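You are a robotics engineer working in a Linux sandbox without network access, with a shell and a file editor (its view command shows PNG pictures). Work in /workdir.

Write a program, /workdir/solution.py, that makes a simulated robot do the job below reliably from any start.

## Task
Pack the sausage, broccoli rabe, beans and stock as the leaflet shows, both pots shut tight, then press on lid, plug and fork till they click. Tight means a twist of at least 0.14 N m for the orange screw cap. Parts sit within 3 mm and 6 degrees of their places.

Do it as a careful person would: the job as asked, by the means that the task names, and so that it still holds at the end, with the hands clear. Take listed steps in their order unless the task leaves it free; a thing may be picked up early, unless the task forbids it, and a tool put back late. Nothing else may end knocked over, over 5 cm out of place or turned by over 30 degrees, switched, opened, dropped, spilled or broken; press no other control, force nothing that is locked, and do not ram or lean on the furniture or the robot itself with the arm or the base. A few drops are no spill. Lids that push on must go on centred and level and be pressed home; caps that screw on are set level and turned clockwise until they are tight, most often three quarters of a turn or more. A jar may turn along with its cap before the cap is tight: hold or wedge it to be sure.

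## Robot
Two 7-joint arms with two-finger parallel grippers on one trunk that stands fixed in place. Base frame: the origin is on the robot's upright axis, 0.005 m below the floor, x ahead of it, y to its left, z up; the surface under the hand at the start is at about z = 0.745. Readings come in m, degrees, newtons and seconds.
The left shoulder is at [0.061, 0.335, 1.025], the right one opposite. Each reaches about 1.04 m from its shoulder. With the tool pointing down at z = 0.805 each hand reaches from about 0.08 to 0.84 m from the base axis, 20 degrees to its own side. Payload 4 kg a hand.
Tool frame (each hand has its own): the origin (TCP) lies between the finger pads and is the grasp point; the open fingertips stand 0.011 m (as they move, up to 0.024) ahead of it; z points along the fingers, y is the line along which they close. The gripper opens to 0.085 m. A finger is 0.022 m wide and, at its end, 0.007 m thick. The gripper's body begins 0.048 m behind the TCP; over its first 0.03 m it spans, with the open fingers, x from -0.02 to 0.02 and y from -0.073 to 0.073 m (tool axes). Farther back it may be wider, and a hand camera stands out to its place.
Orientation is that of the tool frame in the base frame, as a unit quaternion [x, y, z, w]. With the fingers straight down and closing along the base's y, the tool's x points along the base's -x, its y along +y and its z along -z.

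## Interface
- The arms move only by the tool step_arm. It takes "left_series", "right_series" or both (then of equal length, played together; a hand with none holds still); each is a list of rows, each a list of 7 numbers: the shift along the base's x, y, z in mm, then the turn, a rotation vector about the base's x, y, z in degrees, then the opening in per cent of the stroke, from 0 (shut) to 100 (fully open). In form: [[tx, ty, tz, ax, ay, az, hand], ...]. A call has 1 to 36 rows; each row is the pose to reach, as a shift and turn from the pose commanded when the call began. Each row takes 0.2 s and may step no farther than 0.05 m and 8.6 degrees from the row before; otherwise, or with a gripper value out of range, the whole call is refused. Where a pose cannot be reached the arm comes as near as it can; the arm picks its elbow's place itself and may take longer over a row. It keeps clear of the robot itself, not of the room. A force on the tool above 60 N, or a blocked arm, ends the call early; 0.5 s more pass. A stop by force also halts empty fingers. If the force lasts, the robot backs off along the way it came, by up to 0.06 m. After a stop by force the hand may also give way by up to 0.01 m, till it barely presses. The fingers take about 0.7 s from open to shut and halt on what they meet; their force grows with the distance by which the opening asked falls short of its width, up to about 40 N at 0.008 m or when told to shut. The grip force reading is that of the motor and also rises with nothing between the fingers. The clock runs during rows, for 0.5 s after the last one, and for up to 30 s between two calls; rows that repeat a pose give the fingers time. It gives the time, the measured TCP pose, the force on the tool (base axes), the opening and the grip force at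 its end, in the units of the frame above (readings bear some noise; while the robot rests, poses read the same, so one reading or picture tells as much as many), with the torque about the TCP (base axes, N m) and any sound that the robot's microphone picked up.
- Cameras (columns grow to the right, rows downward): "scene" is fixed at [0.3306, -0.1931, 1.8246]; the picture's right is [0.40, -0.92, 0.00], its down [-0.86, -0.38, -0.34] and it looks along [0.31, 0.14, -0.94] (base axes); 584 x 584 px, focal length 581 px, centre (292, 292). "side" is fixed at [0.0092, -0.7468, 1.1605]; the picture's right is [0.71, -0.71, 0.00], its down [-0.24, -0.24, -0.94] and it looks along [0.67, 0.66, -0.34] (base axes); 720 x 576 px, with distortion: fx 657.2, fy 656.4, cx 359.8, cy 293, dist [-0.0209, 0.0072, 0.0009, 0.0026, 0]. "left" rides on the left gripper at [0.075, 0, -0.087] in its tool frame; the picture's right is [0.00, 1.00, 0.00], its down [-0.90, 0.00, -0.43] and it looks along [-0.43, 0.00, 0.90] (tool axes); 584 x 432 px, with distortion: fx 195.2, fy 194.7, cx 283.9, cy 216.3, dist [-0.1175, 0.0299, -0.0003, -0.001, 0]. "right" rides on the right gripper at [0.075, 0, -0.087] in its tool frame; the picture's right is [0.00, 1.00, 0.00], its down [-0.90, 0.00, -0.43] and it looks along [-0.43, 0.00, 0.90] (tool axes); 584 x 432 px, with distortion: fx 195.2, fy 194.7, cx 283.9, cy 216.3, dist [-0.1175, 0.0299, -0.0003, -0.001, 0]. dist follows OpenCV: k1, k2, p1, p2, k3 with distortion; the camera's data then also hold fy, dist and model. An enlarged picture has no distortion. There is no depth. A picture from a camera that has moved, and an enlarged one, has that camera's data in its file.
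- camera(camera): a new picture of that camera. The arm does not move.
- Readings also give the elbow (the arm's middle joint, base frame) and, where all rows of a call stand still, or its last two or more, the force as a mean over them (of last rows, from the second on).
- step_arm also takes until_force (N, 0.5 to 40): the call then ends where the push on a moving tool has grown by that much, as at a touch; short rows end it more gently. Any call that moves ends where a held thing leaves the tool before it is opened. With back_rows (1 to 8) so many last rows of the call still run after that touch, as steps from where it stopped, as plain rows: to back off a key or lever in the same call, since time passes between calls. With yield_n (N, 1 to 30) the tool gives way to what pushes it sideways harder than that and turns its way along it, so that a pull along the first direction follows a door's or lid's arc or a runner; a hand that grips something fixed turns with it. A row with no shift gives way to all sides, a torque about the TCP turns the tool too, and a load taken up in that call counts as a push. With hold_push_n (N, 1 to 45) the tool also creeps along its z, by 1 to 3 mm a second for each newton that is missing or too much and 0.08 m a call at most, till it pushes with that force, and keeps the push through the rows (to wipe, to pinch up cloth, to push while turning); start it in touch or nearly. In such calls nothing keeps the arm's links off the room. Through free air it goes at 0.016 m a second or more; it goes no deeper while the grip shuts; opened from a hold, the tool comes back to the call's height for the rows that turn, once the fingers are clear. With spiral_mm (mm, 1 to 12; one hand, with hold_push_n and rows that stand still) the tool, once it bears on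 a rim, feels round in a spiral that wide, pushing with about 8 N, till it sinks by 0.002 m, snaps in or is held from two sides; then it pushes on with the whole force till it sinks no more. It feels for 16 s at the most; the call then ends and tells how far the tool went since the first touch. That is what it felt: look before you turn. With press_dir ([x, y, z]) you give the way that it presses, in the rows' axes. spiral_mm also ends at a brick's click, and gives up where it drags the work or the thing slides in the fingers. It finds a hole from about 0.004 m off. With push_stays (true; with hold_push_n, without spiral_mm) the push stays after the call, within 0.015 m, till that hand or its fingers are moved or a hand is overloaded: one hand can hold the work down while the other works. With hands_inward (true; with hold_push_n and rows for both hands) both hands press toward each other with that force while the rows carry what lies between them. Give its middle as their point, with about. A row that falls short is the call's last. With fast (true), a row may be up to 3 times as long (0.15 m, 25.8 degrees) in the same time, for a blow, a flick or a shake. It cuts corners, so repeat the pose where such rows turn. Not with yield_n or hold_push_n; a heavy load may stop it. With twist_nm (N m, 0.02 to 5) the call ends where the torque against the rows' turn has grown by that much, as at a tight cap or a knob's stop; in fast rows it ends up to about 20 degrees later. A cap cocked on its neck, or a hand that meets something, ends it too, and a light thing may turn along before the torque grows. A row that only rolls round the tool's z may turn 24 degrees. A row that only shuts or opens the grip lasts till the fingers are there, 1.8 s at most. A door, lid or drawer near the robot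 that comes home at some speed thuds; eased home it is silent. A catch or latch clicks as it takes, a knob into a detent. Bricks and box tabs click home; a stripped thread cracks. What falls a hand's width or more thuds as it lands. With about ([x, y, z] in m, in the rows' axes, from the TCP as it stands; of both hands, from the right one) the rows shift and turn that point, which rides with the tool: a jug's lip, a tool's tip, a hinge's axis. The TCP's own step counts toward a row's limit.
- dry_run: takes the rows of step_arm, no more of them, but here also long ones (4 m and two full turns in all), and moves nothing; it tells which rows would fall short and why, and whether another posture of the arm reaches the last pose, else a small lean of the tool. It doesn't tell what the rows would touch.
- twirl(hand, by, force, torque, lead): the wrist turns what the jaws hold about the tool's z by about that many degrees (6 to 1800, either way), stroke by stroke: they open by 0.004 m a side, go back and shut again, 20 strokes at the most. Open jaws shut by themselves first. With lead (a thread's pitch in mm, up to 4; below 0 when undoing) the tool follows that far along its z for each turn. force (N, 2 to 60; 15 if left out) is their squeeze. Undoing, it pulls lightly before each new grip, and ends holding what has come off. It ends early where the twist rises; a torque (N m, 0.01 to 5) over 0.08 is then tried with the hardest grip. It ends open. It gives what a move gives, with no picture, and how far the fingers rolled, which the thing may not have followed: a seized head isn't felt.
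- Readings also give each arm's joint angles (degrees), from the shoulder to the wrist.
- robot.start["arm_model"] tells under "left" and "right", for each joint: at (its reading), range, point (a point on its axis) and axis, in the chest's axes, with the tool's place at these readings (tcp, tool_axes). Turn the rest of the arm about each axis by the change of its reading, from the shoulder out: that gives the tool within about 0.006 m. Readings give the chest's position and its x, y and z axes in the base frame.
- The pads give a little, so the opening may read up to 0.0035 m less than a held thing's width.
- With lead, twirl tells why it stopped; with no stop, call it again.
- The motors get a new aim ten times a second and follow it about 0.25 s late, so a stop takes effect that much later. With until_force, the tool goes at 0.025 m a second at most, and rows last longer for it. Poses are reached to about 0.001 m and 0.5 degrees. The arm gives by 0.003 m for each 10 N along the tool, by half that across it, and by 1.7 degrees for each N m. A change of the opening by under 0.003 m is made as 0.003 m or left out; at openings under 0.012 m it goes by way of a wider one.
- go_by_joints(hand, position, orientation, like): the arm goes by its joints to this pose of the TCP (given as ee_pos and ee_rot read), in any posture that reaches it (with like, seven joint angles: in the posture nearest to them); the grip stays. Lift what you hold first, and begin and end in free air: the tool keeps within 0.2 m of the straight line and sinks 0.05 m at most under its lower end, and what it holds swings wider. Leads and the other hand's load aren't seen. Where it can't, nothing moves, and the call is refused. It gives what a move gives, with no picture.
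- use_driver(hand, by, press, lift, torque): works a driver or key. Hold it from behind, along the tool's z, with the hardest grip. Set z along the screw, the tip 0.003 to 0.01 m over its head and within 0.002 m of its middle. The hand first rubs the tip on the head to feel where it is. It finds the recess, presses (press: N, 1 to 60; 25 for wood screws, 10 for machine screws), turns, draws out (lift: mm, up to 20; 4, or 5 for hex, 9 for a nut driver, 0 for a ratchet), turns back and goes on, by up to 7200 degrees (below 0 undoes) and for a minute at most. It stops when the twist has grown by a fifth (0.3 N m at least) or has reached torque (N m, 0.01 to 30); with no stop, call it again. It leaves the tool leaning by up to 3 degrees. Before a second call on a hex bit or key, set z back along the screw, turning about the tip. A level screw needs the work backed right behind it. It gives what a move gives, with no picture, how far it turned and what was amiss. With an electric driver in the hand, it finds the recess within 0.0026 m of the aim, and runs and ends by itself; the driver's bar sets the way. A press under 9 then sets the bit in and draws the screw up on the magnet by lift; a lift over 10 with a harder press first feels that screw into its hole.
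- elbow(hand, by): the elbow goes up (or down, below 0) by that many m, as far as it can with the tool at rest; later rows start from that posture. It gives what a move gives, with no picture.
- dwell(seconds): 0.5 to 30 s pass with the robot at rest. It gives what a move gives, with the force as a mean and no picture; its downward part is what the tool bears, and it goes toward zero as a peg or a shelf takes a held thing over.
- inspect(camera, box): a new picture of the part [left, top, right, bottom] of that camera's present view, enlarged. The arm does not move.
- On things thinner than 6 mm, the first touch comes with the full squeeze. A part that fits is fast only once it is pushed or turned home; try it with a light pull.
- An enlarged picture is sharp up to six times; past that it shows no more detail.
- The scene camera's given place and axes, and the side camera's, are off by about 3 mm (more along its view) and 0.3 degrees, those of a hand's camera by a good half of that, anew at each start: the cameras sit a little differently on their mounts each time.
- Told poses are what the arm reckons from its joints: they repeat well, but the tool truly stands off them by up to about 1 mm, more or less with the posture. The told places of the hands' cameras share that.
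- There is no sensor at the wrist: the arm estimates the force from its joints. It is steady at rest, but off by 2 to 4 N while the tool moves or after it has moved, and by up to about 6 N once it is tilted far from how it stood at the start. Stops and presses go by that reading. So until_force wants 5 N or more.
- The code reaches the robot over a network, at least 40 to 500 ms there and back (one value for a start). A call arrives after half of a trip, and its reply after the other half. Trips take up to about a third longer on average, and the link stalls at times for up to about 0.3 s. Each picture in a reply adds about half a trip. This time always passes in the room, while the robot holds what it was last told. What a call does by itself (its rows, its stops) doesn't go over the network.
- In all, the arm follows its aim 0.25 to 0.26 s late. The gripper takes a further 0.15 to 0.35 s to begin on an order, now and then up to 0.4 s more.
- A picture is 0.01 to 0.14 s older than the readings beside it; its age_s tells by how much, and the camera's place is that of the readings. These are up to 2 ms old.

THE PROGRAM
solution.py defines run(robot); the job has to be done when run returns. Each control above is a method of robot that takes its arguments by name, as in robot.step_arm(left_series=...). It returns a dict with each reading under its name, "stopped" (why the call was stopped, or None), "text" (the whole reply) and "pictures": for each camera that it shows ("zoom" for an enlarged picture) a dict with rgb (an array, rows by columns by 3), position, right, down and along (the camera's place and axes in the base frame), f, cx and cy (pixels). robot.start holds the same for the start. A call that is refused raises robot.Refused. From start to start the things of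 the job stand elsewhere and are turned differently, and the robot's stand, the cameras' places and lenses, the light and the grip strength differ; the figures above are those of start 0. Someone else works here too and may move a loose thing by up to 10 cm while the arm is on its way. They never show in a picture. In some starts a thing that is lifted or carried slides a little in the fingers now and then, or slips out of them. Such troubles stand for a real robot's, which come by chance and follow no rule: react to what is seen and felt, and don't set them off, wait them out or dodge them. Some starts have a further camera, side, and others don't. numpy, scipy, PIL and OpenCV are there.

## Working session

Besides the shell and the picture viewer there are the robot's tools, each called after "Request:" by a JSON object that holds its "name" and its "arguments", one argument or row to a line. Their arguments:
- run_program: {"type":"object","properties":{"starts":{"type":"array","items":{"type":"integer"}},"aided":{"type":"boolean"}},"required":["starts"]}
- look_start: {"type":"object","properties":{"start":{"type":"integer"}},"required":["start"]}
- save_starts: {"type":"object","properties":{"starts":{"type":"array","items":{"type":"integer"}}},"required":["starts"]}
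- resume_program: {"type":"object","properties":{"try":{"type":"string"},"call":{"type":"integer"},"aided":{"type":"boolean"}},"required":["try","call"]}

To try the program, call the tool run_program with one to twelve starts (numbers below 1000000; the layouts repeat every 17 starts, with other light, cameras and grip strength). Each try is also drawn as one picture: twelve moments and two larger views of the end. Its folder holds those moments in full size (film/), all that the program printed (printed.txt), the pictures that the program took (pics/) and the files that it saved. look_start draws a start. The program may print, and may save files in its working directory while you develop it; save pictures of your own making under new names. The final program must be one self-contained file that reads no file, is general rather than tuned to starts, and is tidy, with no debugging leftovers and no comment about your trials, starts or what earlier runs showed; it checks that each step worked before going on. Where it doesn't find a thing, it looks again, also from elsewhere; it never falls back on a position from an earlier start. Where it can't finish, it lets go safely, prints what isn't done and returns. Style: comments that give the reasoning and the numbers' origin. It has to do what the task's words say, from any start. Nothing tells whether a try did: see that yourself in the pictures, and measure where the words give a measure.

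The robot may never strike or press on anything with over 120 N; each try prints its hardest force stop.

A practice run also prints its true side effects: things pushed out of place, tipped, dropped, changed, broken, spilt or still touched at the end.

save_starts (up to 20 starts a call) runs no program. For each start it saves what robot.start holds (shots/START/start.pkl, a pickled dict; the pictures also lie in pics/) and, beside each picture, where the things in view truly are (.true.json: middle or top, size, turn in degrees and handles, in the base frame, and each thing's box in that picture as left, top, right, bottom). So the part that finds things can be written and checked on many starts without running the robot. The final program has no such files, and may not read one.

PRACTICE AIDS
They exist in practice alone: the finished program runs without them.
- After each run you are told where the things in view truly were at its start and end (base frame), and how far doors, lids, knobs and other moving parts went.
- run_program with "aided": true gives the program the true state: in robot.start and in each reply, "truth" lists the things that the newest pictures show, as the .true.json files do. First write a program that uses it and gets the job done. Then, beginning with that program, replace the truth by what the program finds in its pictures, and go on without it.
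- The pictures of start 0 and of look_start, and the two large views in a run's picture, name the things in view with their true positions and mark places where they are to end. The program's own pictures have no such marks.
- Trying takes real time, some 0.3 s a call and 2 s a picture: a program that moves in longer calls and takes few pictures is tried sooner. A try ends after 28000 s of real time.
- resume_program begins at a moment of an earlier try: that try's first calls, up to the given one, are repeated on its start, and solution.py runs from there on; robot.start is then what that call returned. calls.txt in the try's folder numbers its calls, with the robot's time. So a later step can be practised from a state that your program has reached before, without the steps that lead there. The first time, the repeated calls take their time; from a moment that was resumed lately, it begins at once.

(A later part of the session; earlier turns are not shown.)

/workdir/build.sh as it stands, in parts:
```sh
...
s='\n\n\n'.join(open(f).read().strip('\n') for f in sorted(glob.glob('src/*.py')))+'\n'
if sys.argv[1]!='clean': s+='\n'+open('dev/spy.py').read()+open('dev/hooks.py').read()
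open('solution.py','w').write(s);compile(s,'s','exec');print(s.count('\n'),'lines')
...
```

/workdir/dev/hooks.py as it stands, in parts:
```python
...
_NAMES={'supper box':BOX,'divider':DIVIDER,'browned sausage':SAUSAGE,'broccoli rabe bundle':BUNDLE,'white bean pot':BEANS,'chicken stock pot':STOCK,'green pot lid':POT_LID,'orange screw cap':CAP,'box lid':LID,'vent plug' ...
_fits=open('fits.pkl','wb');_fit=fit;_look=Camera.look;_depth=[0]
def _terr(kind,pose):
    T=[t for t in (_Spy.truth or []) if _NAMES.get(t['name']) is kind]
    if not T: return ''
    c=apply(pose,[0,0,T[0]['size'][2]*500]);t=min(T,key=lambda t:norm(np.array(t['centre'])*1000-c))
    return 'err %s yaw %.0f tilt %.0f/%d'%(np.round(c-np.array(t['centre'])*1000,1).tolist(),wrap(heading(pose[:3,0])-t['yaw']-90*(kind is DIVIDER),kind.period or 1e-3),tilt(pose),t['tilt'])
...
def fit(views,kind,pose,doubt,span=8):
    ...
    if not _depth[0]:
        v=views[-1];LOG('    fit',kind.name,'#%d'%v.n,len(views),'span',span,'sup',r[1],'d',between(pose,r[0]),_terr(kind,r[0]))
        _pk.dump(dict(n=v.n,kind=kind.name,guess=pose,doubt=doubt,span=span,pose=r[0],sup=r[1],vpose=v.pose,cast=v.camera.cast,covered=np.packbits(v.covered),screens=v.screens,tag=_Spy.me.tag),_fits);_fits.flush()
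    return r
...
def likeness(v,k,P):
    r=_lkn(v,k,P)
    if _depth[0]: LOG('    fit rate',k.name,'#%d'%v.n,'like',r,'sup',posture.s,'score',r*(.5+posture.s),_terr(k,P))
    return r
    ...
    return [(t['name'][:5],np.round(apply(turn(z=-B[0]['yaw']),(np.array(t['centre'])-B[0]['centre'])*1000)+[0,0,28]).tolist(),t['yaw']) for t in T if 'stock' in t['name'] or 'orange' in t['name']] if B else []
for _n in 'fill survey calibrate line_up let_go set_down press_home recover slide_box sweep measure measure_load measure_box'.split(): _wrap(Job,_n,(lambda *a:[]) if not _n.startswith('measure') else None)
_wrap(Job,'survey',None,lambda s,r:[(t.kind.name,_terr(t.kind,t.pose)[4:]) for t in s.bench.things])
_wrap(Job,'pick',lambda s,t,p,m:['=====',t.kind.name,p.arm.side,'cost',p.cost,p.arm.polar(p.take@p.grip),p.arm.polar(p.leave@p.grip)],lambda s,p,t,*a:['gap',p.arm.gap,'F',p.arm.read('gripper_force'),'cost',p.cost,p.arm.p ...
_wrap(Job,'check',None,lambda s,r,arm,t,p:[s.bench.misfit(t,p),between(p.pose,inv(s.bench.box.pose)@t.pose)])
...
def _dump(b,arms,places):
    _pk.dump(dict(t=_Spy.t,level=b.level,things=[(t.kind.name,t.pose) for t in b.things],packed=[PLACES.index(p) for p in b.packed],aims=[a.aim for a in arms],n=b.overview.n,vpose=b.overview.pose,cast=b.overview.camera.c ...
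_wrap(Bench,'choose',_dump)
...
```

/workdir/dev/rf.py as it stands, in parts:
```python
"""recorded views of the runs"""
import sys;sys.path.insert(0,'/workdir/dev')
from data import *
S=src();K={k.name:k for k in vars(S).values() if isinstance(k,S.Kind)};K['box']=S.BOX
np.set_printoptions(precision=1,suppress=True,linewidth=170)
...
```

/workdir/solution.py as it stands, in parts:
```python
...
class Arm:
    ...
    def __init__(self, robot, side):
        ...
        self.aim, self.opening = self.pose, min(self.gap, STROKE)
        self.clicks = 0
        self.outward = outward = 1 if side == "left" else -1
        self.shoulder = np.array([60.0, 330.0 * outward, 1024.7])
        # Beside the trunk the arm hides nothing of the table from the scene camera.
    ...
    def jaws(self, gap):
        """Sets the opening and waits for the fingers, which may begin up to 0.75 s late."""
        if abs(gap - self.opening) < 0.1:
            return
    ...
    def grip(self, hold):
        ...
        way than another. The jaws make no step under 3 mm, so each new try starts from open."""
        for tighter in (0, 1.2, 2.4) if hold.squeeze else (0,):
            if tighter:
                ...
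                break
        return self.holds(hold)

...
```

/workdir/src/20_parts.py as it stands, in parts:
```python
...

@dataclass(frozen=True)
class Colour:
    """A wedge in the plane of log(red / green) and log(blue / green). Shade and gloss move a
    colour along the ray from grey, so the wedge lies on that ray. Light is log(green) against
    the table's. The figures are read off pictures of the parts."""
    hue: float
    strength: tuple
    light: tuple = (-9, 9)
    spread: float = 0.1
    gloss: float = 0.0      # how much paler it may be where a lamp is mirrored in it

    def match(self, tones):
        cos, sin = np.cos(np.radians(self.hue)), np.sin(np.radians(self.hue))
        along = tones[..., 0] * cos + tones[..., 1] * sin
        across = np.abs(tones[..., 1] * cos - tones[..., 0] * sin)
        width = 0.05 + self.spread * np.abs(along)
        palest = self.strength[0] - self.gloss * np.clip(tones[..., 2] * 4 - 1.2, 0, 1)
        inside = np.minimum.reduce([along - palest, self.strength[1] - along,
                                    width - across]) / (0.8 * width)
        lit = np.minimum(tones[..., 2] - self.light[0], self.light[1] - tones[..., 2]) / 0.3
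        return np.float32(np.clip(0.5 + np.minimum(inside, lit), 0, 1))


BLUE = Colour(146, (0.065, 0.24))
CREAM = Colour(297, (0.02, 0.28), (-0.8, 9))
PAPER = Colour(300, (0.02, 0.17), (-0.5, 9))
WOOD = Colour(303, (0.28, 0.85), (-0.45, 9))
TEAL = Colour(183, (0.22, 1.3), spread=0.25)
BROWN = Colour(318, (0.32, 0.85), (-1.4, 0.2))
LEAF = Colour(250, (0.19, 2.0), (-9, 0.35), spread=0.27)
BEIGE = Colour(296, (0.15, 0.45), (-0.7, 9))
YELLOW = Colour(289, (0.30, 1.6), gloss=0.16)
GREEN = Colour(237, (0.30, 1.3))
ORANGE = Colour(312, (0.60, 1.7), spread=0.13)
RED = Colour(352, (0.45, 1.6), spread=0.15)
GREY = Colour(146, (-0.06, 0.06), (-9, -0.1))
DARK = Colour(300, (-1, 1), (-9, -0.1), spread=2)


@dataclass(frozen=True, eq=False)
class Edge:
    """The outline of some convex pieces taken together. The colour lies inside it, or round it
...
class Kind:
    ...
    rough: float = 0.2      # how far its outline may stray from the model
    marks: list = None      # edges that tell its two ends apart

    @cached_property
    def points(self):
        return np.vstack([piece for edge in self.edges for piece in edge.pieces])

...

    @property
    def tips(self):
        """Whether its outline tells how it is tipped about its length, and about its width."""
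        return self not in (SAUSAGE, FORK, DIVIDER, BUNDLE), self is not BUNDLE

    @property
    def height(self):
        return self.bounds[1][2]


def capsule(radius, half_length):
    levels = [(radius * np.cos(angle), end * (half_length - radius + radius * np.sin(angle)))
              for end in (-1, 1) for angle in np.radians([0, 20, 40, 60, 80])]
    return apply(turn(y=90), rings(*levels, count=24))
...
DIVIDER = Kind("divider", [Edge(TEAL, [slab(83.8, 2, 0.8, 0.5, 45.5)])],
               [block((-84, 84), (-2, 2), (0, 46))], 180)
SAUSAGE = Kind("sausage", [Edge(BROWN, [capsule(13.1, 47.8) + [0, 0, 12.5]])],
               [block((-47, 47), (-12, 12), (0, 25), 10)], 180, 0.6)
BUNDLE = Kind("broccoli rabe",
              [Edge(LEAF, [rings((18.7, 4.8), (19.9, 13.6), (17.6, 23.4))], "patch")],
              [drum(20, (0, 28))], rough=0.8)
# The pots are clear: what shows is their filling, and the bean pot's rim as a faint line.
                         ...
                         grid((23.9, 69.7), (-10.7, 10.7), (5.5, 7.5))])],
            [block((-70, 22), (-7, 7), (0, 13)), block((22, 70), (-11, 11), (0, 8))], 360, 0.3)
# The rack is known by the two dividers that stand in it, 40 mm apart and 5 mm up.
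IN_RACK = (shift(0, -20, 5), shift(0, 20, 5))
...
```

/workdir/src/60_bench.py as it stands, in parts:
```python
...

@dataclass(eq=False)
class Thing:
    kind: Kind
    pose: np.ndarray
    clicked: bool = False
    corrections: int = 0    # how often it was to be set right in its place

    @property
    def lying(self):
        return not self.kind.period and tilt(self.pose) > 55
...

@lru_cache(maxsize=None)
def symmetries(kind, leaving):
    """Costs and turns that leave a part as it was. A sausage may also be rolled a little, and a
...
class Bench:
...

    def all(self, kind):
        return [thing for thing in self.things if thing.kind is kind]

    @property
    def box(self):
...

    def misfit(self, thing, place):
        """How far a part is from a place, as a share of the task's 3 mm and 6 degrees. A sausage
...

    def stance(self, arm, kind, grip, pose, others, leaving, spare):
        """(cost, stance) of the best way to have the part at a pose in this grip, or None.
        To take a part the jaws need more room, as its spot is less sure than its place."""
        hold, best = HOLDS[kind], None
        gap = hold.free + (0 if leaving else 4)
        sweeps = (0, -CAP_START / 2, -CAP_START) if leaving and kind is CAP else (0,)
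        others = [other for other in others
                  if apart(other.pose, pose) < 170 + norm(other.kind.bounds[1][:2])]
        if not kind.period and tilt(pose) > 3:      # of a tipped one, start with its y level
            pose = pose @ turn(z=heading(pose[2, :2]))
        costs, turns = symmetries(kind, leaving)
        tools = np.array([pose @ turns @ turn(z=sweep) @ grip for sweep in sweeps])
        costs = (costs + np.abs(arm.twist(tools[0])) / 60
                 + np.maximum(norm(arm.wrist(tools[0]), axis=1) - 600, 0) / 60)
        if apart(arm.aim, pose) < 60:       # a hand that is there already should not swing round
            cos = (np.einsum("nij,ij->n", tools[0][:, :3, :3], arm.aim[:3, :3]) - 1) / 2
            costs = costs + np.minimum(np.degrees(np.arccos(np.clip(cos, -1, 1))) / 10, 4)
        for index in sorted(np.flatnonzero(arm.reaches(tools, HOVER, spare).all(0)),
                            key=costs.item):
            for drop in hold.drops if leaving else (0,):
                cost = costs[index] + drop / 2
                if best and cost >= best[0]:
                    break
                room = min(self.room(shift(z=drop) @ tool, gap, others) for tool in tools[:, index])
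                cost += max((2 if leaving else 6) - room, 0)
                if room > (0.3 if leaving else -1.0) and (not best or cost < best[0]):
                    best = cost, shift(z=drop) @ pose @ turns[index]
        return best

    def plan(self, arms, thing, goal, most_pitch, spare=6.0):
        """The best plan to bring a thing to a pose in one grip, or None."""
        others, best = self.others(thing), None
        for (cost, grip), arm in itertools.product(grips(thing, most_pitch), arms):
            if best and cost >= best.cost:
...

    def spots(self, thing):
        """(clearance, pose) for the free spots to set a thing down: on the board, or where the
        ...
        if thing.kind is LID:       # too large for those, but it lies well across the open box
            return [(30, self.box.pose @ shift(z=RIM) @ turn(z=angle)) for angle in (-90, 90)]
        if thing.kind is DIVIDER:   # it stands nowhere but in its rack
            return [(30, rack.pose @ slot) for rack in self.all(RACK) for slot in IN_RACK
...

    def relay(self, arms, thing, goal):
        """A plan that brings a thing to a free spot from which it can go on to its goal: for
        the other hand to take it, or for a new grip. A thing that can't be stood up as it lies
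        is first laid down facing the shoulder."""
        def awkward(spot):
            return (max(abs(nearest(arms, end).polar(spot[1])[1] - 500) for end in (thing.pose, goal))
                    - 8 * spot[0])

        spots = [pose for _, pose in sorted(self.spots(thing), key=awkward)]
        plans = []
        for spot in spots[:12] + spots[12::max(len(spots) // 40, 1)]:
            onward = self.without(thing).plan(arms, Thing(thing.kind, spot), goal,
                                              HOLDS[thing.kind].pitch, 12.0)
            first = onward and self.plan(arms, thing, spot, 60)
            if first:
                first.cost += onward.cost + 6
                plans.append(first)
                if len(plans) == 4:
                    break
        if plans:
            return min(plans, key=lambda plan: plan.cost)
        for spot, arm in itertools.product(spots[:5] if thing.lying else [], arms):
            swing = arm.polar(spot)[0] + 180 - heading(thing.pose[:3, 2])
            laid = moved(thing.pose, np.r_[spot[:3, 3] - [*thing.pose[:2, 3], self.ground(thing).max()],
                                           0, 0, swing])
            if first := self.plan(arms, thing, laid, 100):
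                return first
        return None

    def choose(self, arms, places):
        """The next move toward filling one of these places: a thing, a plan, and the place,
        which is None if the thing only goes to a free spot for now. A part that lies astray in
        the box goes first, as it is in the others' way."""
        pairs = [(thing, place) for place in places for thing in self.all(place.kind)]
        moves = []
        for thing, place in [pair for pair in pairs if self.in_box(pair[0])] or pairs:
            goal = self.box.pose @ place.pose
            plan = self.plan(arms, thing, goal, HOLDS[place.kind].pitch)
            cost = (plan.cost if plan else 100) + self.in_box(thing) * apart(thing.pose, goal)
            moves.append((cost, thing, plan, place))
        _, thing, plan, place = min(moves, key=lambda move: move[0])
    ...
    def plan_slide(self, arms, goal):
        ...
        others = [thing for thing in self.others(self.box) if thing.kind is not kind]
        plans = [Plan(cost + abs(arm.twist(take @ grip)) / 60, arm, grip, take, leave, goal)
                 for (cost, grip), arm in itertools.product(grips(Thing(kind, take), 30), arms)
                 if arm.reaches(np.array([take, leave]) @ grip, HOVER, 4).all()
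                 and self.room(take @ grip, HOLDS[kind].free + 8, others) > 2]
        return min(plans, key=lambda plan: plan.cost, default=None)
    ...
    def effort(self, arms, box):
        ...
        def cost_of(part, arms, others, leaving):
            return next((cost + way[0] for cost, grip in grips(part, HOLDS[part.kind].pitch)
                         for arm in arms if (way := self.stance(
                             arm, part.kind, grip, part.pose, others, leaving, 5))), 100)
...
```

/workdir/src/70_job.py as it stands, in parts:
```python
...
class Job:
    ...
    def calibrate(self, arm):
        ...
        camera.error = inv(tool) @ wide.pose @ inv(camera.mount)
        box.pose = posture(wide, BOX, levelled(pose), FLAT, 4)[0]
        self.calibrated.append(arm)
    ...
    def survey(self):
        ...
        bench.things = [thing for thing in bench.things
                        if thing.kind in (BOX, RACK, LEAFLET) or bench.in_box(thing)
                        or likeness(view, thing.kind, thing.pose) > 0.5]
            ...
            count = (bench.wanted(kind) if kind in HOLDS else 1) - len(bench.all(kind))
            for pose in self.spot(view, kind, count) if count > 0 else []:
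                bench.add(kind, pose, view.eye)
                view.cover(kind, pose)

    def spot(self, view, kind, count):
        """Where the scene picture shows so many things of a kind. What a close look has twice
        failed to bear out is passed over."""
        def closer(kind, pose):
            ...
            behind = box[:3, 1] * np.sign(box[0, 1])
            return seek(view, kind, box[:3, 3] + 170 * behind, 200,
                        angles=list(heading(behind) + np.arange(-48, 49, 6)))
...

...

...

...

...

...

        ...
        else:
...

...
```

```bash
cd /workdir && cp -r src /tmp/src_024 && cat > /tmp/e.py <<'EOF'
import sys,re;sys.path.insert(0,'/workdir/dev')
from ed import *
# ---------------- parts
sub('20','''    marks: list = None      # edges that tell its two ends apart
''','''    marks: list = None      # edges that tell its two ends apart
    tips: tuple = (1, 1)    # whether its outline shows a tilt about its length, and its width
    upright: "Kind" = None  # for a part that has fallen over: the part,
    rest: np.ndarray = None     # and its pose as it lies
''')
sub('20','''    @property
    def tips(self):
        """Whether its outline tells how it is tipped about its length, and about its width."""
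        return self not in (SAUSAGE, FORK, DIVIDER, BUNDLE), self is not BUNDLE

    @property
    def height(self):
        return self.bounds[1][2]
''','''    @property
    def height(self):
        return self.bounds[1][2]

    def fallen(self, rest, period, tips=(0, 1), edges=None, marks=()):
        def laid(edges):
            return [Edge(edge.colour, [apply(rest, piece) for piece in edge.pieces], edge.sort)
                    for edge in edges]

        x, y, z = np.sort(apply(rest, self.shell), axis=0)[[0, -1]].T
        return Kind(self.name, laid(edges or self.edges), [block(x, y, (0, z[1]))], period,
                    self.rough, laid(marks), tips, self, rest)
''')
sub('20',"[block((-84, 84), (-2, 2), (0, 46))], 180)","[block((-84, 84), (-2, 2), (0, 46))], 180, tips=(0, 1))")
sub('20',"(0, 25), 10)], 180, 0.6)","(0, 25), 10)], 180, 0.6, tips=(0, 1))")
sub('20',"[drum(20, (0, 28))], rough=0.8)","[drum(20, (0, 28))], rough=0.8, tips=(0, 0))")
sub('20',"block((22, 70), (-11, 11), (0, 8))], 360, 0.3)","block((22, 70), (-11, 11), (0, 8))],\n            360, 0.3, tips=(0, 1))")
s=open('src/20_parts.py').read()
a=s.index('@dataclass(frozen=True)\nclass Hold');b=s.index('@dataclass(frozen=True, eq=False)\nclass Place')
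s=s[:a].rstrip()+'''

# How parts lie once they have fallen over. The plug rests on its flange and its knob. Which end
# of a pot is the open one shows by the clear stretch beyond its filling.
FALLEN = {kind.upright: kind for kind in (
    DIVIDER.fallen(shift(0, 23, 2) @ turn(x=90), 180, (1, 1)),
    BUNDLE.fallen(shift(-14, 0, 19) @ turn(y=90), 180, (0, 0)),
    PLUG.fallen(shift(z=7.8) @ turn(y=99) @ shift(z=-11), 360),
    BEANS.fallen(shift(-15, 0, 24.7) @ turn(y=88), 360, edges=BEANS.edges[:1],
                 marks=[Edge(BEIGE, [rings((24, 0), (25.3, 36))])]),
    STOCK.fallen(shift(-15, 0, 21) @ turn(y=91), 360,
                 edges=[Edge(YELLOW, [rings((19.6, 1.5), (19.6, 28.8))], "patch")],
                 marks=[Edge(YELLOW, [rings((21, 0), (21, 30)), rings((17.3, 30), (17.3, 44))])]))}


def postures(kind):
    """The kinds as which a part may be met with."""
    kind = kind.upright or kind
    return [kind, FALLEN[kind]] if kind in FALLEN else [kind]


@dataclass(frozen=True)
class Hold:
    """A way to hold a kind of part."""
    tip: float              # height of the fingertips over the part's foot
    width: float            # what the jaws read on it
    squeeze: float          # the opening asked for; food dents from 7 N, and 2 mm short gives 6
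    free: float             # the least opening that lets it go
    shifts: tuple = (0,)    # where along the pads the part may be taken, the best first
    pitch: float = 45       # how far the hand may lean when it puts the part in its place
    drops: tuple = (0,)     # from how high it may be let go, where the fingers lack room
    aside: float = 0        # how far off the part's middle the jaws meet
    angle: float = 0        # the pads' turn from the part's length
    cost: float = 0


HOLDS = {
    DIVIDER: [Hold(26, 3, 0, 12, (0, -25, 25))],
    # Right beside the board a sausage can only be taken at half its height.
    SAUSAGE: [Hold(tip, 24, 22, 29, (0, -12, 12, -24, 24), drops=(0, 3, 5, 7, 10, 14), cost=cost)
              for tip, cost in ((7, 0), (13, 12))],
    BUNDLE: [Hold(15, 37.5, 35, 42, drops=(0, 2, 4, 7))],
    BEANS: [Hold(24, 50, 46, 55, pitch=30)],
    STOCK: [Hold(33, 34, 29, 41, pitch=30)],
    POT_LID: [Hold(3, 57, 52, 61, pitch=30)],
    CAP: [Hold(3, 41.5, 35, 46, pitch=20)],
    LID: [Hold(15.5, 13, 0, 22), Hold(15.5, 79, 60, 85, angle=90, cost=8)],     # by its handle
    PLUG: [Hold(9.5, 13, 0, 20)],
    FORK: [Hold(2.5, 13, 0, 20, (-20,))],       # there the fingers come down between the clips
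    BOX: [Hold(38, 2, 0, 12, (18,), 30, aside=y) for y in (-86.5, 86.5)],       # by a long wall
    FALLEN[DIVIDER]: [Hold(1, 45, 30, 52, (-45, 45))],      # leaves room for the other hand
    FALLEN[BUNDLE]: [Hold(9, 37.5, 35, 42, (4,))],
    FALLEN[BEANS]: [Hold(13, 49.5, 45, 55, (7,))],
    FALLEN[STOCK]: [Hold(9, 41.5, 36, 47, (4,))],
    FALLEN[PLUG]: [Hold(1.6, 14, 0, 22, (8,))],
}


'''+s[b:]
open('src/20_parts.py','w').write(s)
# ---------------- arm
sub('30',"        self.clicks = 0\n","        self.clicks = 0\n        self.hold = None        # how the jaws last shut on a part\n")
sub('30','''        for tighter in (0, 1.2, 2.4) if hold.squeeze else (0,):''','''        self.hold = hold
        for tighter in (0, 1.2, 2.4) if hold.squeeze else (0,):''')
sub('30','return self.holds(hold)','return self.holds()')
fn('30','holds','''
    def holds(self):
        return (max(self.hold.width - 3, 1) < self.gap < self.hold.width + 5.5
                and self.read("gripper_force") > 2)
''')
# ---------------- fit
fn('50','posture','''
def facing(view, kind, pose, doubt, span):
    """Fits a thing, each way round if its colour leaves that in doubt."""
    def clarity(result):
        merit = np.concatenate([trace(view, edge, result[0], 2.0, True)[3]
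                                for edge in kind.marks or kind.edges])
        return np.where(merit < 0, 0.3, merit).mean() + (kind not in (BOX, LID)) * result[1]

    ways = (2 if kind in (BOX, LID, FORK, BOARD) else
            kind.period // 45 if kind.upright and not kind.upright.period else 1)
    return max((fit([view], kind, pose @ turn(z=kind.period * way / ways), doubt, span)
                for way in range(ways)), key=clarity)
''','')
fn('50','seek','''
def seek(view, kinds, middle, radius, count=1, angles=None, least=0.25, closer=None):
    """The likeliest so many things of these kinds, on the level of the middle. Closer gives an
    enlarged picture of a candidate, in which to judge it."""
    roughs = itertools.zip_longest(*[
        [(kind, pose) for pose in candidates(view, kind, np.asarray(middle), radius, count + 3,
                                             angles)] for kind in kinds])
    rated = []

    def best(least):
        things = []
        for score, thing in sorted(rated, key=lambda pair: -pair[0]):
            if score > least and all(apart(thing.pose, other.pose) > 25 for other in things):
                things.append(thing)
        return things[:count]

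    for rivals in roughs:
        for kind, rough in filter(None, rivals):
            close, size = closer(kind, rough) if closer else view, np.ptp(kind.points)
            pose, support = facing(close, kind, rough, (20, 20, 0.5, 0.01, 0.01, 20),
                                   8 if size < 150 else 16 if size < 300 else 32)
            rated.append((likeness(close, kind, pose) * (0.5 + support) - 0.1 * bool(kind.upright),
                          Thing(kind, pose)))
        if len(best(0.8)) == count:     # nothing but the thing sought scores over 0.45
            break
    return best(least)
''','')
# ---------------- bench
s=open('src/60_bench.py').read()
a=s.index('@dataclass(eq=False)\nclass Thing');b=s.index('@lru_cache(maxsize=None)\ndef symmetries')
s=s[:a]+'''@dataclass
class Grip:
    hold: Hold
    pose: np.ndarray        # the tool's, in the part's axes
    cost: float = 0


@dataclass
class Plan:
    """A grip, and the poses in which the part is taken and left. These are turned so that the
    grip suits them, which makes no odds to a part that is round or alike at both ends."""
    cost: float
    arm: Arm
    grip: Grip
    take: np.ndarray
    leave: np.ndarray
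    goal: np.ndarray        # where the part is to end, whichever way round


@lru_cache(maxsize=None)
def grips(kind, placing):
    """The ways to hold a kind of part, the best first. The hand leans only about the line along
    which the jaws close, so that the pads stay flat on the part; it then pivots on the pads' lower
    corner. With the camera underneath it can't lean as far."""
    found = []
    for hold, pitch in itertools.product(HOLDS[kind], (0, -10, 10, -20, 20, -30, 30, -45, 45, -60)):
        corner = np.sign(pitch) * PAD_HALF
        hand = (shift(corner * (1 - abs(pitch) / 65), 0, hold.tip) @ turn(y=pitch) @ DOWN
                @ shift(-corner, 0, -tip_ahead(hold.width)))
        if abs(pitch) <= hold.pitch or not placing:
            found += [Grip(hold, shift(along, hold.aside) @ turn(z=hold.angle + end) @ hand,
                           hold.cost + abs(pitch) / 5 + 2 * ((rank + 1) // 2))
                      for rank, along in enumerate(hold.shifts)
                      for end in range(0, kind.period or 1, 180)]
    return sorted(found, key=lambda grip: grip.cost)


'''+s[b:]
open('src/60_bench.py','w').write(s)
sub('20','''def capsule(''','''@dataclass(eq=False)
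class Thing:
    kind: Kind
    pose: np.ndarray
    clicked: bool = False
    corrections: int = 0    # how often it was to be set right in its place


def capsule(''')
fn('60','all','''
    def all(self, kind):
        return [thing for thing in self.things if kind in (thing.kind, thing.kind.upright)]
''')
fn('60','add','''
    def add(self, thing, eye):
        """Takes in a thing seen from afar. If it stands on something, it is nearer along the line
        of sight than it seemed."""
        if thing.kind in HOLDS and thing.kind not in (LID, DIVIDER):
            ground, sight = self.ground(thing), eye - thing.pose[:3, 3]
            rise = max(np.median(ground), ground.mean()) - self.level
            thing.pose = shift(*sight * rise / sight[2]) @ thing.pose
        self.things.append(thing)
''')
fn('60','stance','''
    def stance(self, arm, kind, grip, pose, others, leaving, spare):
        """(cost, stance) of the best way to have the part at a pose in this grip, or None.
        To take a part the jaws want more room, as its spot is less sure than its place."""
        hold, best = grip.hold, None
        gap = min(hold.free + (0 if leaving else 2), STROKE)
        sweeps = (0, -CAP_START / 2, -CAP_START) if leaving and kind is CAP else (0,)
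        others = [other for other in others
                  if apart(other.pose, pose) < 170 + norm(other.kind.bounds[1][:2])]
        if not kind.period and tilt(pose) > 3:      # of a tipped one, start with its y level
            pose = pose @ turn(z=heading(pose[2, :2]))
        costs, turns = symmetries(kind, leaving)
        if kind.upright and tilt(pose @ kind.rest) < 1:     # it is being stood up
            costs, turns = symmetries(kind.upright, False)
            turns = kind.rest @ turns @ inv(kind.rest)
        tools = np.array([pose @ turns @ turn(z=sweep) @ grip.pose for sweep in sweeps])
        costs = (costs + np.abs(arm.twist(tools[0])) / 60
                 + np.maximum(norm(arm.wrist(tools[0]), axis=1) - 600, 0) / 60)
        if apart(arm.aim, pose) < 60:       # a hand that is there already should not swing round
            cos = (np.einsum("nij,ij->n", tools[0][:, :3, :3], arm.aim[:3, :3]) - 1) / 2
            costs = costs + np.minimum(np.degrees(np.arccos(np.clip(cos, -1, 1))) / 10, 4)
        for index in sorted(np.flatnonzero(arm.reaches(tools, HOVER, spare).all(0)),
                            key=costs.item):
            for drop in hold.drops if leaving else (0,):
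                cost = costs[index] + drop / 2
                if best and cost >= best[0]:
                    break
                room = min(self.room(shift(z=drop) @ tool, gap, others) for tool in tools[:, index])
                cost += max((2 if leaving else 7) - room, 0)
                if room > 0.3 and (not best or cost < best[0]):
                    best = cost, shift(z=drop) @ pose @ turns[index]
        return best
''')
fn('60','plan','''
    def plan(self, arms, thing, goal, placing, spare=6.0):
        """The best plan to bring a thing to a pose in one grip, or None."""
        others, best = self.others(thing), None
        for grip, arm in itertools.product(grips(thing.kind, placing), arms):
            if best and grip.cost >= best.cost:
                break
            take = self.stance(arm, thing.kind, grip, thing.pose, others, False, spare)
            leave = take and self.stance(arm, thing.kind, grip, goal, others, True, spare / 2)
            if leave and (not best or grip.cost + take[0] + leave[0] < best.cost):
                best = Plan(grip.cost + take[0] + leave[0], arm, grip, take[1], leave[1], goal)
        return best
''')
sub('60','''            return [(30, self.box.pose @ shift(z=RIM) @ turn(z=angle)) for angle in (-90, 90)]''',
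'''            return [(30, self.box.pose @ shift(z=RIM) @ turn(z=angle))
                    for angle in (-45, 45, -90, 90, -135, 135)]''')
fn('60','relay','''
    def relay(self, arms, thing, goal):
        """A plan that brings a thing to a free spot from which it can go on to its goal: for
        the other hand to take it, or for a new grip. A fallen part is stood up there, the hand
        leaning one way to take it and the other to leave it; failing that, it is laid down so
        that it can be. The lid may have to be turned round by stages."""
        def awkward(spot):
            return max(abs(nearest(arms, end).polar(spot[1])[1] - 500)
                       for end in (thing.pose, goal)) - 8 * spot[0]

        def by_way_of(kind, onward):
            spots = [pose for _, pose in sorted(self.spots(thing, kind), key=awkward)]
            plans = []
            for spot in spots[:12] + spots[12::len(spots) // 80 * 2 + 1]:
                then = onward(Thing(kind, spot))
                first = then and self.plan(
                    arms, thing, spot if kind is thing.kind else spot @ inv(thing.kind.rest), False)
                if first:
                    first.cost += then.cost + 6
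                    plans.append(first)
                    if len(plans) == 4:
                        break
            return min(plans, key=lambda plan: plan.cost, default=None)

        rest, kind = self.without(thing), thing.kind
        if kind.upright is DIVIDER:
            return by_way_of(kind, lambda part: rest.plan_hand_over(arms, part, goal))
        plan = by_way_of(kind.upright or kind, lambda part: rest.plan(arms, part, goal, True, 12))
        if not plan and kind.upright:
            return by_way_of(kind, lambda part: rest.plan(arms, part, part.pose @ inv(kind.rest),
                                                          False, 25))
        if not plan and kind is LID:
            return next(filter(None, (self.plan(arms, thing, spot, False)
                                      for _, spot in self.spots(thing, LID))), None)
        return plan

    def plan_hand_over(self, arms, thing, goal):
        """A plan to hold a fallen divider out to the other hand. It can be taken only by its
        edges and put in its slots only by its faces. Each hand leans 45 degrees to its side,
        in front of the box, where the table is under them."""
        x, y = self.box.pose[:2, 3]
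        plans = []
        for (giver, taker), grip in itertools.product((arms, arms[::-1]), grips(thing.kind, True)):
            take = self.stance(giver, thing.kind, grip, thing.pose, self.others(thing), False, 0)
            offer = (shift(x - 170, np.clip(y, -180, 180), self.level + 150)
                     @ turn(x=-45 * giver.outward))
            if take and giver.reaches(offer @ grip.pose) and taker.polar(goal)[1] < 850:
                plans.append(Plan(grip.cost + take[0] + taker.polar(goal)[1] / 20, giver, grip,
                                  take[1], offer, offer))
        return min(plans, key=lambda plan: plan.cost, default=None)
''')
s=open('src/60_bench.py').read()
a=s.index('    def spots(self');b=s.index('    def relay(self')
s=s[:a]+s[a:b].replace('def spots(self, thing)','def spots(self, thing, kind)').replace('thing.kind','kind')+s[b:]
open('src/60_bench.py','w').write(s)
sub('60','''            plan = self.plan(arms, thing, goal, HOLDS[place.kind].pitch)
''','''            plan = (self.plan_hand_over(arms, thing, goal) if thing.kind.upright is DIVIDER else
                    None if thing.kind.upright else self.plan(arms, thing, goal, True))
''')
sub('60','''        plans = [Plan(cost + abs(arm.twist(take @ grip)) / 60, arm, grip, take, leave, goal)
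                 for (cost, grip), arm in itertools.product(grips(Thing(kind, take), 30), arms)
                 if arm.reaches(np.array([take, leave]) @ grip, HOVER, 4).all()
                 and self.room(take @ grip, HOLDS[kind].free + 8, others) > 2]''',
'''        plans = [Plan(grip.cost + abs(arm.twist(take @ grip.pose)) / 60, arm, grip, take, leave, goal)
                 for grip, arm in itertools.product(grips(kind, True), arms)
                 if arm.reaches(np.array([take, leave]) @ grip.pose, HOVER, 4).all()
                 and self.room(take @ grip.pose, min(grip.hold.free + 8, STROKE), others) > 2]''')
sub('60','''            return next((cost + way[0] for cost, grip in grips(part, HOLDS[part.kind].pitch)
''','''            return next((grip.cost + way[0] for grip in grips(part.kind, True)
''')
# ---------------- job
sub('70',"box.pose = posture(","box.pose = facing(")
sub('70','''            for pose in self.spot(view, kind, count) if count > 0 else []:
                bench.add(kind, pose, view.eye)
                view.cover(kind, pose)''','''            for thing in self.spot(view, kind, count) if count > 0 else []:
                bench.add(thing, view.eye)
                view.cover(thing.kind, thing.pose)''')
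sub('70',"seek(view, kind, box[:3, 3] + 170","seek(view, [kind], box[:3, 3] + 170")
sub('70','''        if kind is DIVIDER and count == 2:
            for rack in seek(view, RACK, middle, 750, closer=closer):
                bench.things = [thing for thing in bench.things if thing.kind is not RACK]
                bench.add(RACK, rack, view.eye)
                return [rack @ slot for slot in IN_RACK]
        ghosts = [ghost.pose for ghost in bench.ghosts if ghost.kind is kind]
        poses = seek(view, kind, middle, 750, count + len(ghosts) // 2, closer=closer)
        return [pose for pose in poses if sum(apart(pose, ghost) < 15 for ghost in ghosts) < 2][:count]
''','''        if kind is DIVIDER and count == 2:
            for rack in seek(view, [RACK], middle, 750, least=0.45, closer=closer):
                bench.things = [thing for thing in bench.things if thing.kind is not RACK] + [rack]
                return [Thing(kind, rack.pose @ slot) for slot in IN_RACK]
        spare = sum(ghost.kind in postures(kind) for ghost in bench.ghosts) // 2
        found = seek(view, postures(kind), middle, 750, count + spare, closer=closer)
        return [thing for thing in found if not bench.haunted(thing)][:count]
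''')
sub('70','''        """Where the scene picture shows so many things of a kind. What a close look has twice
        failed to bear out is passed over."""''','''        """So many things of a kind, as the scene picture shows them."""''')
sub('60','''    def misfit(''','''    def haunted(self, thing):
        """Whether a close look has twice failed to find such a thing at its spot."""
        return sum(ghost.kind is thing.kind and apart(ghost.pose, thing.pose) < 15
                   for ghost in self.ghosts) > 1

    def misfit(''')
sub('70','''        for pose in seek(view, kind, (box.pose @ on_box)[:3, 3], 140, least=0.45, closer=closer):
            pose = pose @ inv(on_box) @ turn(z=0 if pose[:3, 0] @ box.pose[:3, 0] > 0 else 180)''',
'''        for seen in seek(view, [kind], (box.pose @ on_box)[:3, 3], 140, least=0.45, closer=closer):
            pose = seen.pose @ inv(on_box) @ turn(z=180 * (seen.pose[:3, 0] @ box.pose[:3, 0] < 0))''')
sub('70','''            for pose in seek(self.bench.mask(view), kind, (x, y, level), 250, least=0.45):
                self.bench.add(kind, pose, view.eye)
                return
''','''            for thing in seek(self.bench.mask(view), postures(kind), (x, y, level), 250, least=0.45):
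                if not self.bench.haunted(thing):
                    return self.bench.add(thing, view.eye)
''')
sub('70',"bench.things = [Thing(BOX, pose) for pose in self.spot(self.overlook(), BOX, 1)]","bench.things = self.spot(self.overlook(), BOX, 1)")
fn('70','measure','''
    def measure(self, arm, thing):
        """Measures a loose thing from above it. Gives the picture and the doubt that is left.
        Its size tells its height to some 3 mm; if that puts it flat on known ground, the ground
        tells it better."""
        def doubt_in(kind):
            if kind is DIVIDER and not bench.in_box(thing):
                return np.array(FLAT)       # the rack holds it so
            return np.r_[12, 12, 15, np.maximum(np.multiply(kind.tips, 8), 0.05), 20]

        kind, bench = thing.kind, self.bench
        view = self.look_at(arm, kind, thing.pose, 14)
        pose, support = surest(facing(view, kind, thing.pose, doubt_in(kind), span)
                               for span in (8, 16))
        if support < CLEAR and kind is not LID:
            wider = bench.mask(self.look_at(arm, kind, thing.pose, 40), thing)
            for other in postures(kind):
                for rough in candidates(wider, other, thing.pose[:3, 3], 40, 1, None):
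                    rough = facing(wider, other, rough, FLAT, 8)[0]
                    found = surest(fit([wider], other, guess, 2.5 * doubt_in(other), 16)
                                   for guess in leaning(wider, other, rough))
                    if found[1] > max(support + 0.05, CLEAR - 0.1):
                        view, kind, (pose, support) = wider, other, found
        if support < SURE or likeness(view, kind, pose) < 0.2:
            raise bench.lose(thing, "is not where it was seen")
        thing.kind, thing.pose = kind, pose
        foot, sight = apply(pose, kind.shell[kind.shell[:, 2] == 0])[:, 2], view.eye - pose[:3, 3]
        grounds = np.unique(bench.ground(thing))
        for ground in grounds if kind is not DIVIDER and np.ptp(foot) < 8 else ():
            if abs(max(pose[2, 3], grounds[0]) - ground) < 4 + 3 * kind.rough:
                flat = shift(*sight * (ground - pose[2, 3]) / sight[2]) @ levelled(pose)
                flat, borne = fit([view], kind, flat, FLAT, 4)
                if borne > support - 0.2:
                    thing.pose = flat
                    return view, FLAT
        return view, doubt_in(kind)
''')
sub('70',"not arm.holds(HOLDS[thing.kind]):\n            raise","not arm.holds():\n            raise")
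fn('70','pick','''
    def pick(self, thing, plan, replan):
        """Takes the thing. Gives the plan as made anew after a close look, or None if that look
        calls for another move altogether."""
        arm, kind, bench = plan.arm, thing.kind, self.bench
        arm.jaws(plan.grip.hold.width + 24)
        self.go(arm, arm.within_reach(shift(z=HOVER) @ plan.take @ plan.grip.pose))
        first, doubt = self.measure(arm, thing)
        thing.pose[2, 3] = max(thing.pose[2, 3], bench.level)
        plan = thing.kind is kind and replan()
        if not plan or plan.arm is not arm:
            return None
        tool, stance = plan.take @ plan.grip.pose, inv(thing.pose) @ plan.take
        arm.jaws(max((min(plan.grip.hold.free + more, STROKE) for more in (20, 12, 6, 2)),
                     key=lambda gap: min(bench.room(tool, gap, bench.others(thing)), 2)))
        self.go(arm, shift(z=HOVER) @ tool)
        if not arm.lower(shift(z=4) @ tool, 0):
            raise Setback(f"something is in the way of the fingers at the {kind.name}")
        # A last look: someone may just have moved it, and two pictures tell its height.
        second = self.look_at(arm, kind, thing.pose)
        if fit([second], kind, thing.pose, doubt, 4)[1] < SURE - 0.15:
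            raise bench.lose(thing, "has been moved")
        thing.pose = fit([first, second], kind, thing.pose, doubt, 4)[0]
        thing.pose[2, 3] = max(thing.pose[2, 3], bench.level)
        arm.lower(thing.pose @ stance @ plan.grip.pose, 3)
        if not arm.grip(plan.grip.hold):
            raise Setback(f"the jaws missed the {kind.name}")
        self.load, self.in_hand = (arm, thing), inv(plan.grip.pose)
        thing.pose = thing.pose @ stance
        return plan
''')
sub('30','''        if abs(gap - self.opening) < 0.1:''','''        gap = min(gap, STROKE)
        if abs(gap - self.opening) < 0.1:''')
sub('70',"arm.jaws(HOLDS[thing.kind].free)","arm.jaws(arm.hold.free)")
sub('70','''    def line_up(self, plan, place):
        """Measures box and load from above the place; gives the pose in which to leave it."""
        (arm, thing), bench = self.load, self.bench
        stance = inv(plan.goal) @ plan.leave
''','''    def hand_over(self, offer, place):
        """Passes a divider that is held by its edges to the other hand, which takes it by its
        faces. Gives the way round in which that hand can put it in its place."""
        (giver, thing), bench = self.load, self.bench
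        taker = next(arm for arm in self.arms if arm is not giver)
        self.go(giver, offer @ inv(self.in_hand))
        pose = offer @ turn(z=90 - 90 * giver.outward) @ thing.kind.rest     # its top to the taker
        pose = pose @ turn(z=180 * (pose[0, 0] < 0))
        goal, ways = bench.box.pose @ place.pose, []
        for grip in grips(DIVIDER, True):
            hands = (apply(giver.aim, hand_points(52))[::4, None]
                     - apply(pose @ grip.pose, hand_points(24))[::4])
            way = bench.stance(taker, DIVIDER, grip, goal, bench.others(thing), True, 3)
            if way and taker.reaches(pose @ grip.pose):
                ways.append((grip.cost + way[0] - norm(hands, axis=2).min(), grip, way[1]))
        if not ways:
            raise Setback("the other hand can't take the divider over")
        _, grip, leave = min(ways, key=lambda way: way[0])
        taker.jaws(24)
        self.travel(taker, pose @ grip.pose @ shift(z=-HOVER))
        pose, support = fit([self.eyes[taker].look(apply(pose, DIVIDER.points), 8)], DIVIDER, pose,
                            (2, 2, 2, 0.5, 2, 2))
        if support < 0.3 or not taker.line(pose @ grip.pose, step=5, until_force=6.0):
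            raise Setback("the divider is not where it was held out")
        if not taker.grip(grip.hold):
            raise Setback("the jaws missed the divider")
        giver.jaws(giver.hold.free + 4)
        giver.line(giver.aim @ shift(z=-HOVER))
        # Should it have to be put down again, the rack is where it can stand.
        thing.kind = DIVIDER
        thing.pose = next((spot for _, spot in bench.spots(thing, DIVIDER)), leave)
        self.load, self.in_hand = (taker, thing), inv(grip.pose)
        return inv(goal) @ leave

    def line_up(self, stance, place):
        """Measures box and load from above the place; gives the pose in which to leave it."""
        (arm, thing), bench = self.load, self.bench
''')
sub('70','''            way = bench.stance(arm, thing.kind, inv(self.in_hand), goal, bench.others(thing),
                               True, 0)''','''            way = bench.stance(arm, thing.kind, Grip(arm.hold, inv(self.in_hand)), goal,
                               bench.others(thing), True, 0)''')
sub('70',"            if not arm.holds(HOLDS[thing.kind]):\n                break","            if not arm.holds():\n                break")
sub('70',"HOLDS[thing.kind].shifts[0]","HOLDS[thing.kind][0].shifts[0]")
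sub('70','''        arm = plan.arm
        plan = self.pick(thing, plan, HOLDS[thing.kind].pitch)
        leave = self.line_up(plan, place)
''','''        bench, arms, goal = self.bench, [plan.arm], self.bench.box.pose @ place.pose
        plan = self.pick(thing, plan, lambda: bench.plan_hand_over(self.arms, thing, goal)
                         if thing.kind.upright else bench.plan(arms, thing, goal, True, 0))
        if not plan:
            return
        leave = self.line_up(self.hand_over(plan.leave, place) if thing.kind.upright
                             else inv(goal) @ plan.leave, place)
        arm = self.load[0]
''')
sub('70','''    def fasten(''','''    def put_aside(self, thing, plan):
        """Brings a part to a free spot, and stands it up if the plan says so."""
        arms, goal, kind = [plan.arm], plan.goal, thing.kind
        if plan := self.pick(thing, plan, lambda: self.bench.plan(arms, thing, goal, False, 0)):
            self.set_down(plan.leave)
            thing.kind, thing.pose = (kind.upright, goal @ kind.rest) if tilt(goal) > 45 else (
                kind, goal)

    def fasten(''')
sub('70','''            self.set_down(self.pick(thing, plan, 100).leave)
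            thing.pose = plan.goal
''','''            self.put_aside(thing, plan)
''')
sub('70','''        kind, on_box = bench.box_sign()
        plan = bench.plan_slide''','''        on_box = bench.box_sign()[1]
        plan = bench.plan_slide''')
sub('70',"arm, hold = plan.arm, HOLDS[LID if kind is LID else BOX]","arm, hold, grip = plan.arm, plan.grip.hold, on_box @ plan.grip.pose")
sub('70',"self.go(arm, shift(z=HOVER) @ plan.take @ plan.grip)","self.go(arm, shift(z=HOVER) @ bench.box.pose @ grip)")
s=open('src/70_job.py').read()
s=s.replace("bench.box.pose @ on_box @ plan.grip\n","bench.box.pose @ grip\n").replace("share) @ on_box @ plan.grip\n","share) @ grip\n").replace("inv(on_box @ plan.grip)","inv(grip)").replace("arm.holds(HOLDS[thing.kind])","arm.holds()")
open('src/70_job.py','w').write(s)
h=open('dev/hooks.py').read()
h=h.replace('posture','facing').replace('p.take@p.grip','p.take@p.grip.pose').replace('p.leave@p.grip','p.leave@p.grip.pose').replace("def _terr(kind,pose):\n","def _terr(kind,pose):\n    if kind.upright: kind,pose=kind.upright,pose@kind.rest\n    if kind is DIVIDED_BOX: kind=BOX\n").replace("kind=kind.name,guess","kind=_nm(kind),guess").replace("things=[(t.kind.name,t.pose)","things=[(_nm(t.kind),t.pose)").replace("_fits=open","_nm=lambda k:k.name.upper() if k.upright else k.name\n_fits=open").replace("'=====',t.kind.name","'=====',_nm(t.kind)").replace("'    fit',kind.name","'    fit',_nm(kind)").replace("'    fit rate',k.name","'    fit rate',_nm(k)").replace("fill survey calibrate","fill hand_over survey calibrate")
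open('dev/hooks.py','w').write(h)
sub('/workdir/dev/rf.py',"K['box']=S.BOX","K['box']=S.BOX;K.update({k.name.upper():k for k in S.FALLEN.values()})")
EOF
python /tmp/e.py && grep -n "HOLDS\|plan.grip[^.]\|\.lying" src/70_job.py src/60_bench.py; ./build.sh dev; python -m pyflakes solution.py 2>&1 | head; cat dev/plan.py
```

```text
src/70_job.py:124:            count = (bench.wanted(kind) if kind in HOLDS else 1) - len(bench.all(kind))
src/70_job.py:390:        top = shift(*apply(thing.pose, [HOLDS[thing.kind][0].shifts[0], 0, thing.kind.height]))
src/60_bench.py:28:    for hold, pitch in itertools.product(HOLDS[kind], (0, -10, 10, -20, 20, -30, 30, -45, 45, -60)):
src/60_bench.py:104:        if thing.kind in HOLDS and thing.kind not in (LID, DIVIDER):
2135 lines
python3.13: No module named pyflakes
from near import *
from truths import things
import time,types
np.set_printoptions(precision=0)
def setup(s):
    st=pickle.load(open(f'shots/{s}/start.pkl','rb'));rb=types.SimpleNamespace(start=st);arms=[S.Arm(rb,x) for x in('left','right')]
    c=newcam(S);p=st['pictures']['scene'];v=S.View(c,p,S.camera_pose(p),[]);c.balance(v);b=S.Bench();b.overview=v
    for t in things(s):
        if t['name'] in NAMES:
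            P=tpose(S,t)
            if t['tilt']>50 and 'plug' in t['name']: P=S.shift(*np.array(t['centre'])*1000)@S.turn(z=t['yaw'])@S.turn(y=99)@S.shift(z=-10)
            b.things.append(S.Thing(getattr(S,NAMES[t['name']]),P))
    B=b.box.pose;b.level=B[2,3];o=B[:3,1]*np.sign(B[0,1]);h=int(S.heading(o));v.cover(S.BOX,B)
    for P in S.seek(v,S.LEAFLET,B[:3,3]+170*o,200,1,range(h-42,h+43,6)): b.things.append(S.Thing(S.LEAFLET,P))
    for P in S.seek(v,S.BOARD,[600,0,b.level],750): b.things.append(S.Thing(S.BOARD,P))
    D=b.all(S.DIVIDER)
    if D: P=D[0].pose.copy();P[:3,3]=np.mean([d.pose[:3,3] for d in D],0)-[0,0,5];b.things.append(S.Thing(S.RACK,P))
    for t in b.things: v.cover(t.kind,t.pose)
    return b,arms
if __name__=='__main__':
  for s in map(int,sys.argv[1:]):
    b,arms=setup(s);t0=time.time();line=f'{s}:'
    for i,step in enumerate(S.STEPS):
        if i and (P:=b.handier(arms)) is not None: line+=' [%.0f->%.0f %s]'%(b.effort(arms,b.box.pose),b.effort(arms,P),S.between(b.box.pose,P)[[0,1,5]]);b.box.pose=P
        for _ in range(9):
            todo=[p for p in step if p not in b.packed]
            if not todo: break
            if not any(b.all(p.kind) for p in todo): b.packed+=todo;line+=' ?';break
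            t,p,pl=b.choose(arms,todo);line+=' '+t.kind.name[:3]
            if not p: line+=':FAIL';b.things.remove(t);b.packed.append(pl)
            elif pl: line+=':%s%.0f'%(p.arm.side[0],p.cost);b.things.remove(t);b.packed.append(pl)
            else: line+=':%s%.0f>'%(p.arm.side[0],p.cost);t.pose=p.leave if S.tilt(p.leave)>50 else S.levelled(p.leave)
    print(line,'%.0fs'%(time.time()-t0),flush=True)
```

```bash
cd /workdir; cd dev; cat > /tmp/t.py <<'EOF'
import sys;sys.path.insert(0,'/workdir/dev')
from rf import *
import time
def sim(b,arms,step):
    for _ in range(4):
        for a in arms:a.aim=a.home
        t0=time.time();t,p,pl=b.choose(arms,[p for p in S.STEPS[step] if p not in b.packed])
        print('  ',t.kind.name,p and (p.arm.side,round(p.cost),p.grip.hold.tip,p.grip.hold.angle,p.arm.polar(p.take@p.grip.pose).round(),p.arm.polar(p.leave@p.grip.pose).round()),bool(pl),'%.0fs'%(time.time()-t0))
        if pl or not p: break
        t.kind,t.pose=(t.kind.upright,p.goal@t.kind.rest) if S.tilt(p.goal)>45 else (t.kind,p.goal)
for s,step in ((10,5),(14,5),(4,1),(1,6)):
    R=Run('024_start%d'%s);b,arms=R.bench(1e4);print(s)
    if s==1:
        t=b.all(S.PLUG)[0];t.kind=S.FALLEN[S.PLUG];P=t.pose;t.pose=S.shift(*S.apply(P,[0,0,11])[:2],b.level)@S.turn(z=S.heading(P[:3,2]))
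    sim(b,arms,step)
for k,step in ((S.STOCK,3),(S.BEANS,3),(S.BUNDLE,2),(S.DIVIDER,0)):
    R=Run('024_start11');b,arms=R.bench(1e4);b.packed=S.PLACES[:[0,2,5,8][step]];b.things.append(S.Thing(S.FALLEN[k],S.shift(520,-30,b.level)@S.turn(z=20)));sim(b,arms,step)
EOF
OMP_NUM_THREADS=1 python /tmp/t.py | sed 's/array//g; s/  */ /g'
```

```text
10
 box lid ('left', 31, 15.5, 0, ([ -4., 808., 784., -3., -20., -10.]), ([-26., 764., 840., 14., -14., 44.])) False 0s
 box lid ('left', 17, 15.5, 90, ([-26., 767., 830., -14., -14., -46.]), ([-26., 767., 822., 14., -14., 44.])) True 0s
14
 box lid ('left', 27, 15.5, 0, ([-14., 737., 782., 2., -30., 4.]), ([-34., 817., 838., -18., -24., -36.])) False 0s
 box lid ('right', 13, 15.5, 90, ([ 16., 709., 826., 1., -10., 4.]), ([ 16., 709., 818., -7., -7., -41.])) True 0s
4
 sausage ('left', 25, 7, 0, ([-12., 747., 775., 16., -26., 32.]), ([ -6., 721., 784., -26., -16., -73.])) True 3s
1
 plug ('left', 14, 1.6, 0, ([ -7., 407., 757., -0., 0., -17.]), ([-34., 493., 757., -0., -0., 10.])) False 3s
 plug ('right', 18, 1.6, 0, ([ 44., 556., 759., -28., -11., 112.]), ([ 43., 540., 755., -8., -68., -7.])) False 0s
 plug ('left', 4, 9.5, 0, ([-34., 498., 766., -1., -10., -5.]), ([-14., 751., 824., -0., -10., -3.])) True 0s
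 stock pot ('right', 13, 9, 0, ([ 33., 558., 779., 4., 19., -13.]), ([ 38., 517., 769., 15., -69., 12.])) False 0s
 stock pot ('left', 1, 33, 0, ([-38., 530., 801., -0., 0., -2.]), ([-25., 655., 804., -0., 0., -10.])) True 0s
 bean pot ('right', 13, 13, 0, ([ 33., 558., 781., 2., 10., -13.]), ([ 37., 505., 770., -22., -75., -17.])) False 0s
 bean pot ('left', 4, 24, 0, ([-41., 544., 792., 0., -10., 1.]), ([-21., 721., 795., -5., -9., -29.])) True 0s
 broccoli rabe ('right', 12, 9, 0, ([ 33., 558., 779., 4., 19., -13.]), ([ 39., 516., 768., -23., -66., -19.])) False 0s
 broccoli rabe ('left', 1, 15, 0, ([-38., 530., 783., -0., 0., -2.]), ([-21., 607., 786., -0., 0., -14.])) True 0s
 divider ('right', 32, 1, 0, ([ 34., 505., 768., -0., 0., -14.]), ([ 49., 611., 911., 30., -34., -49.])) True 1s
```

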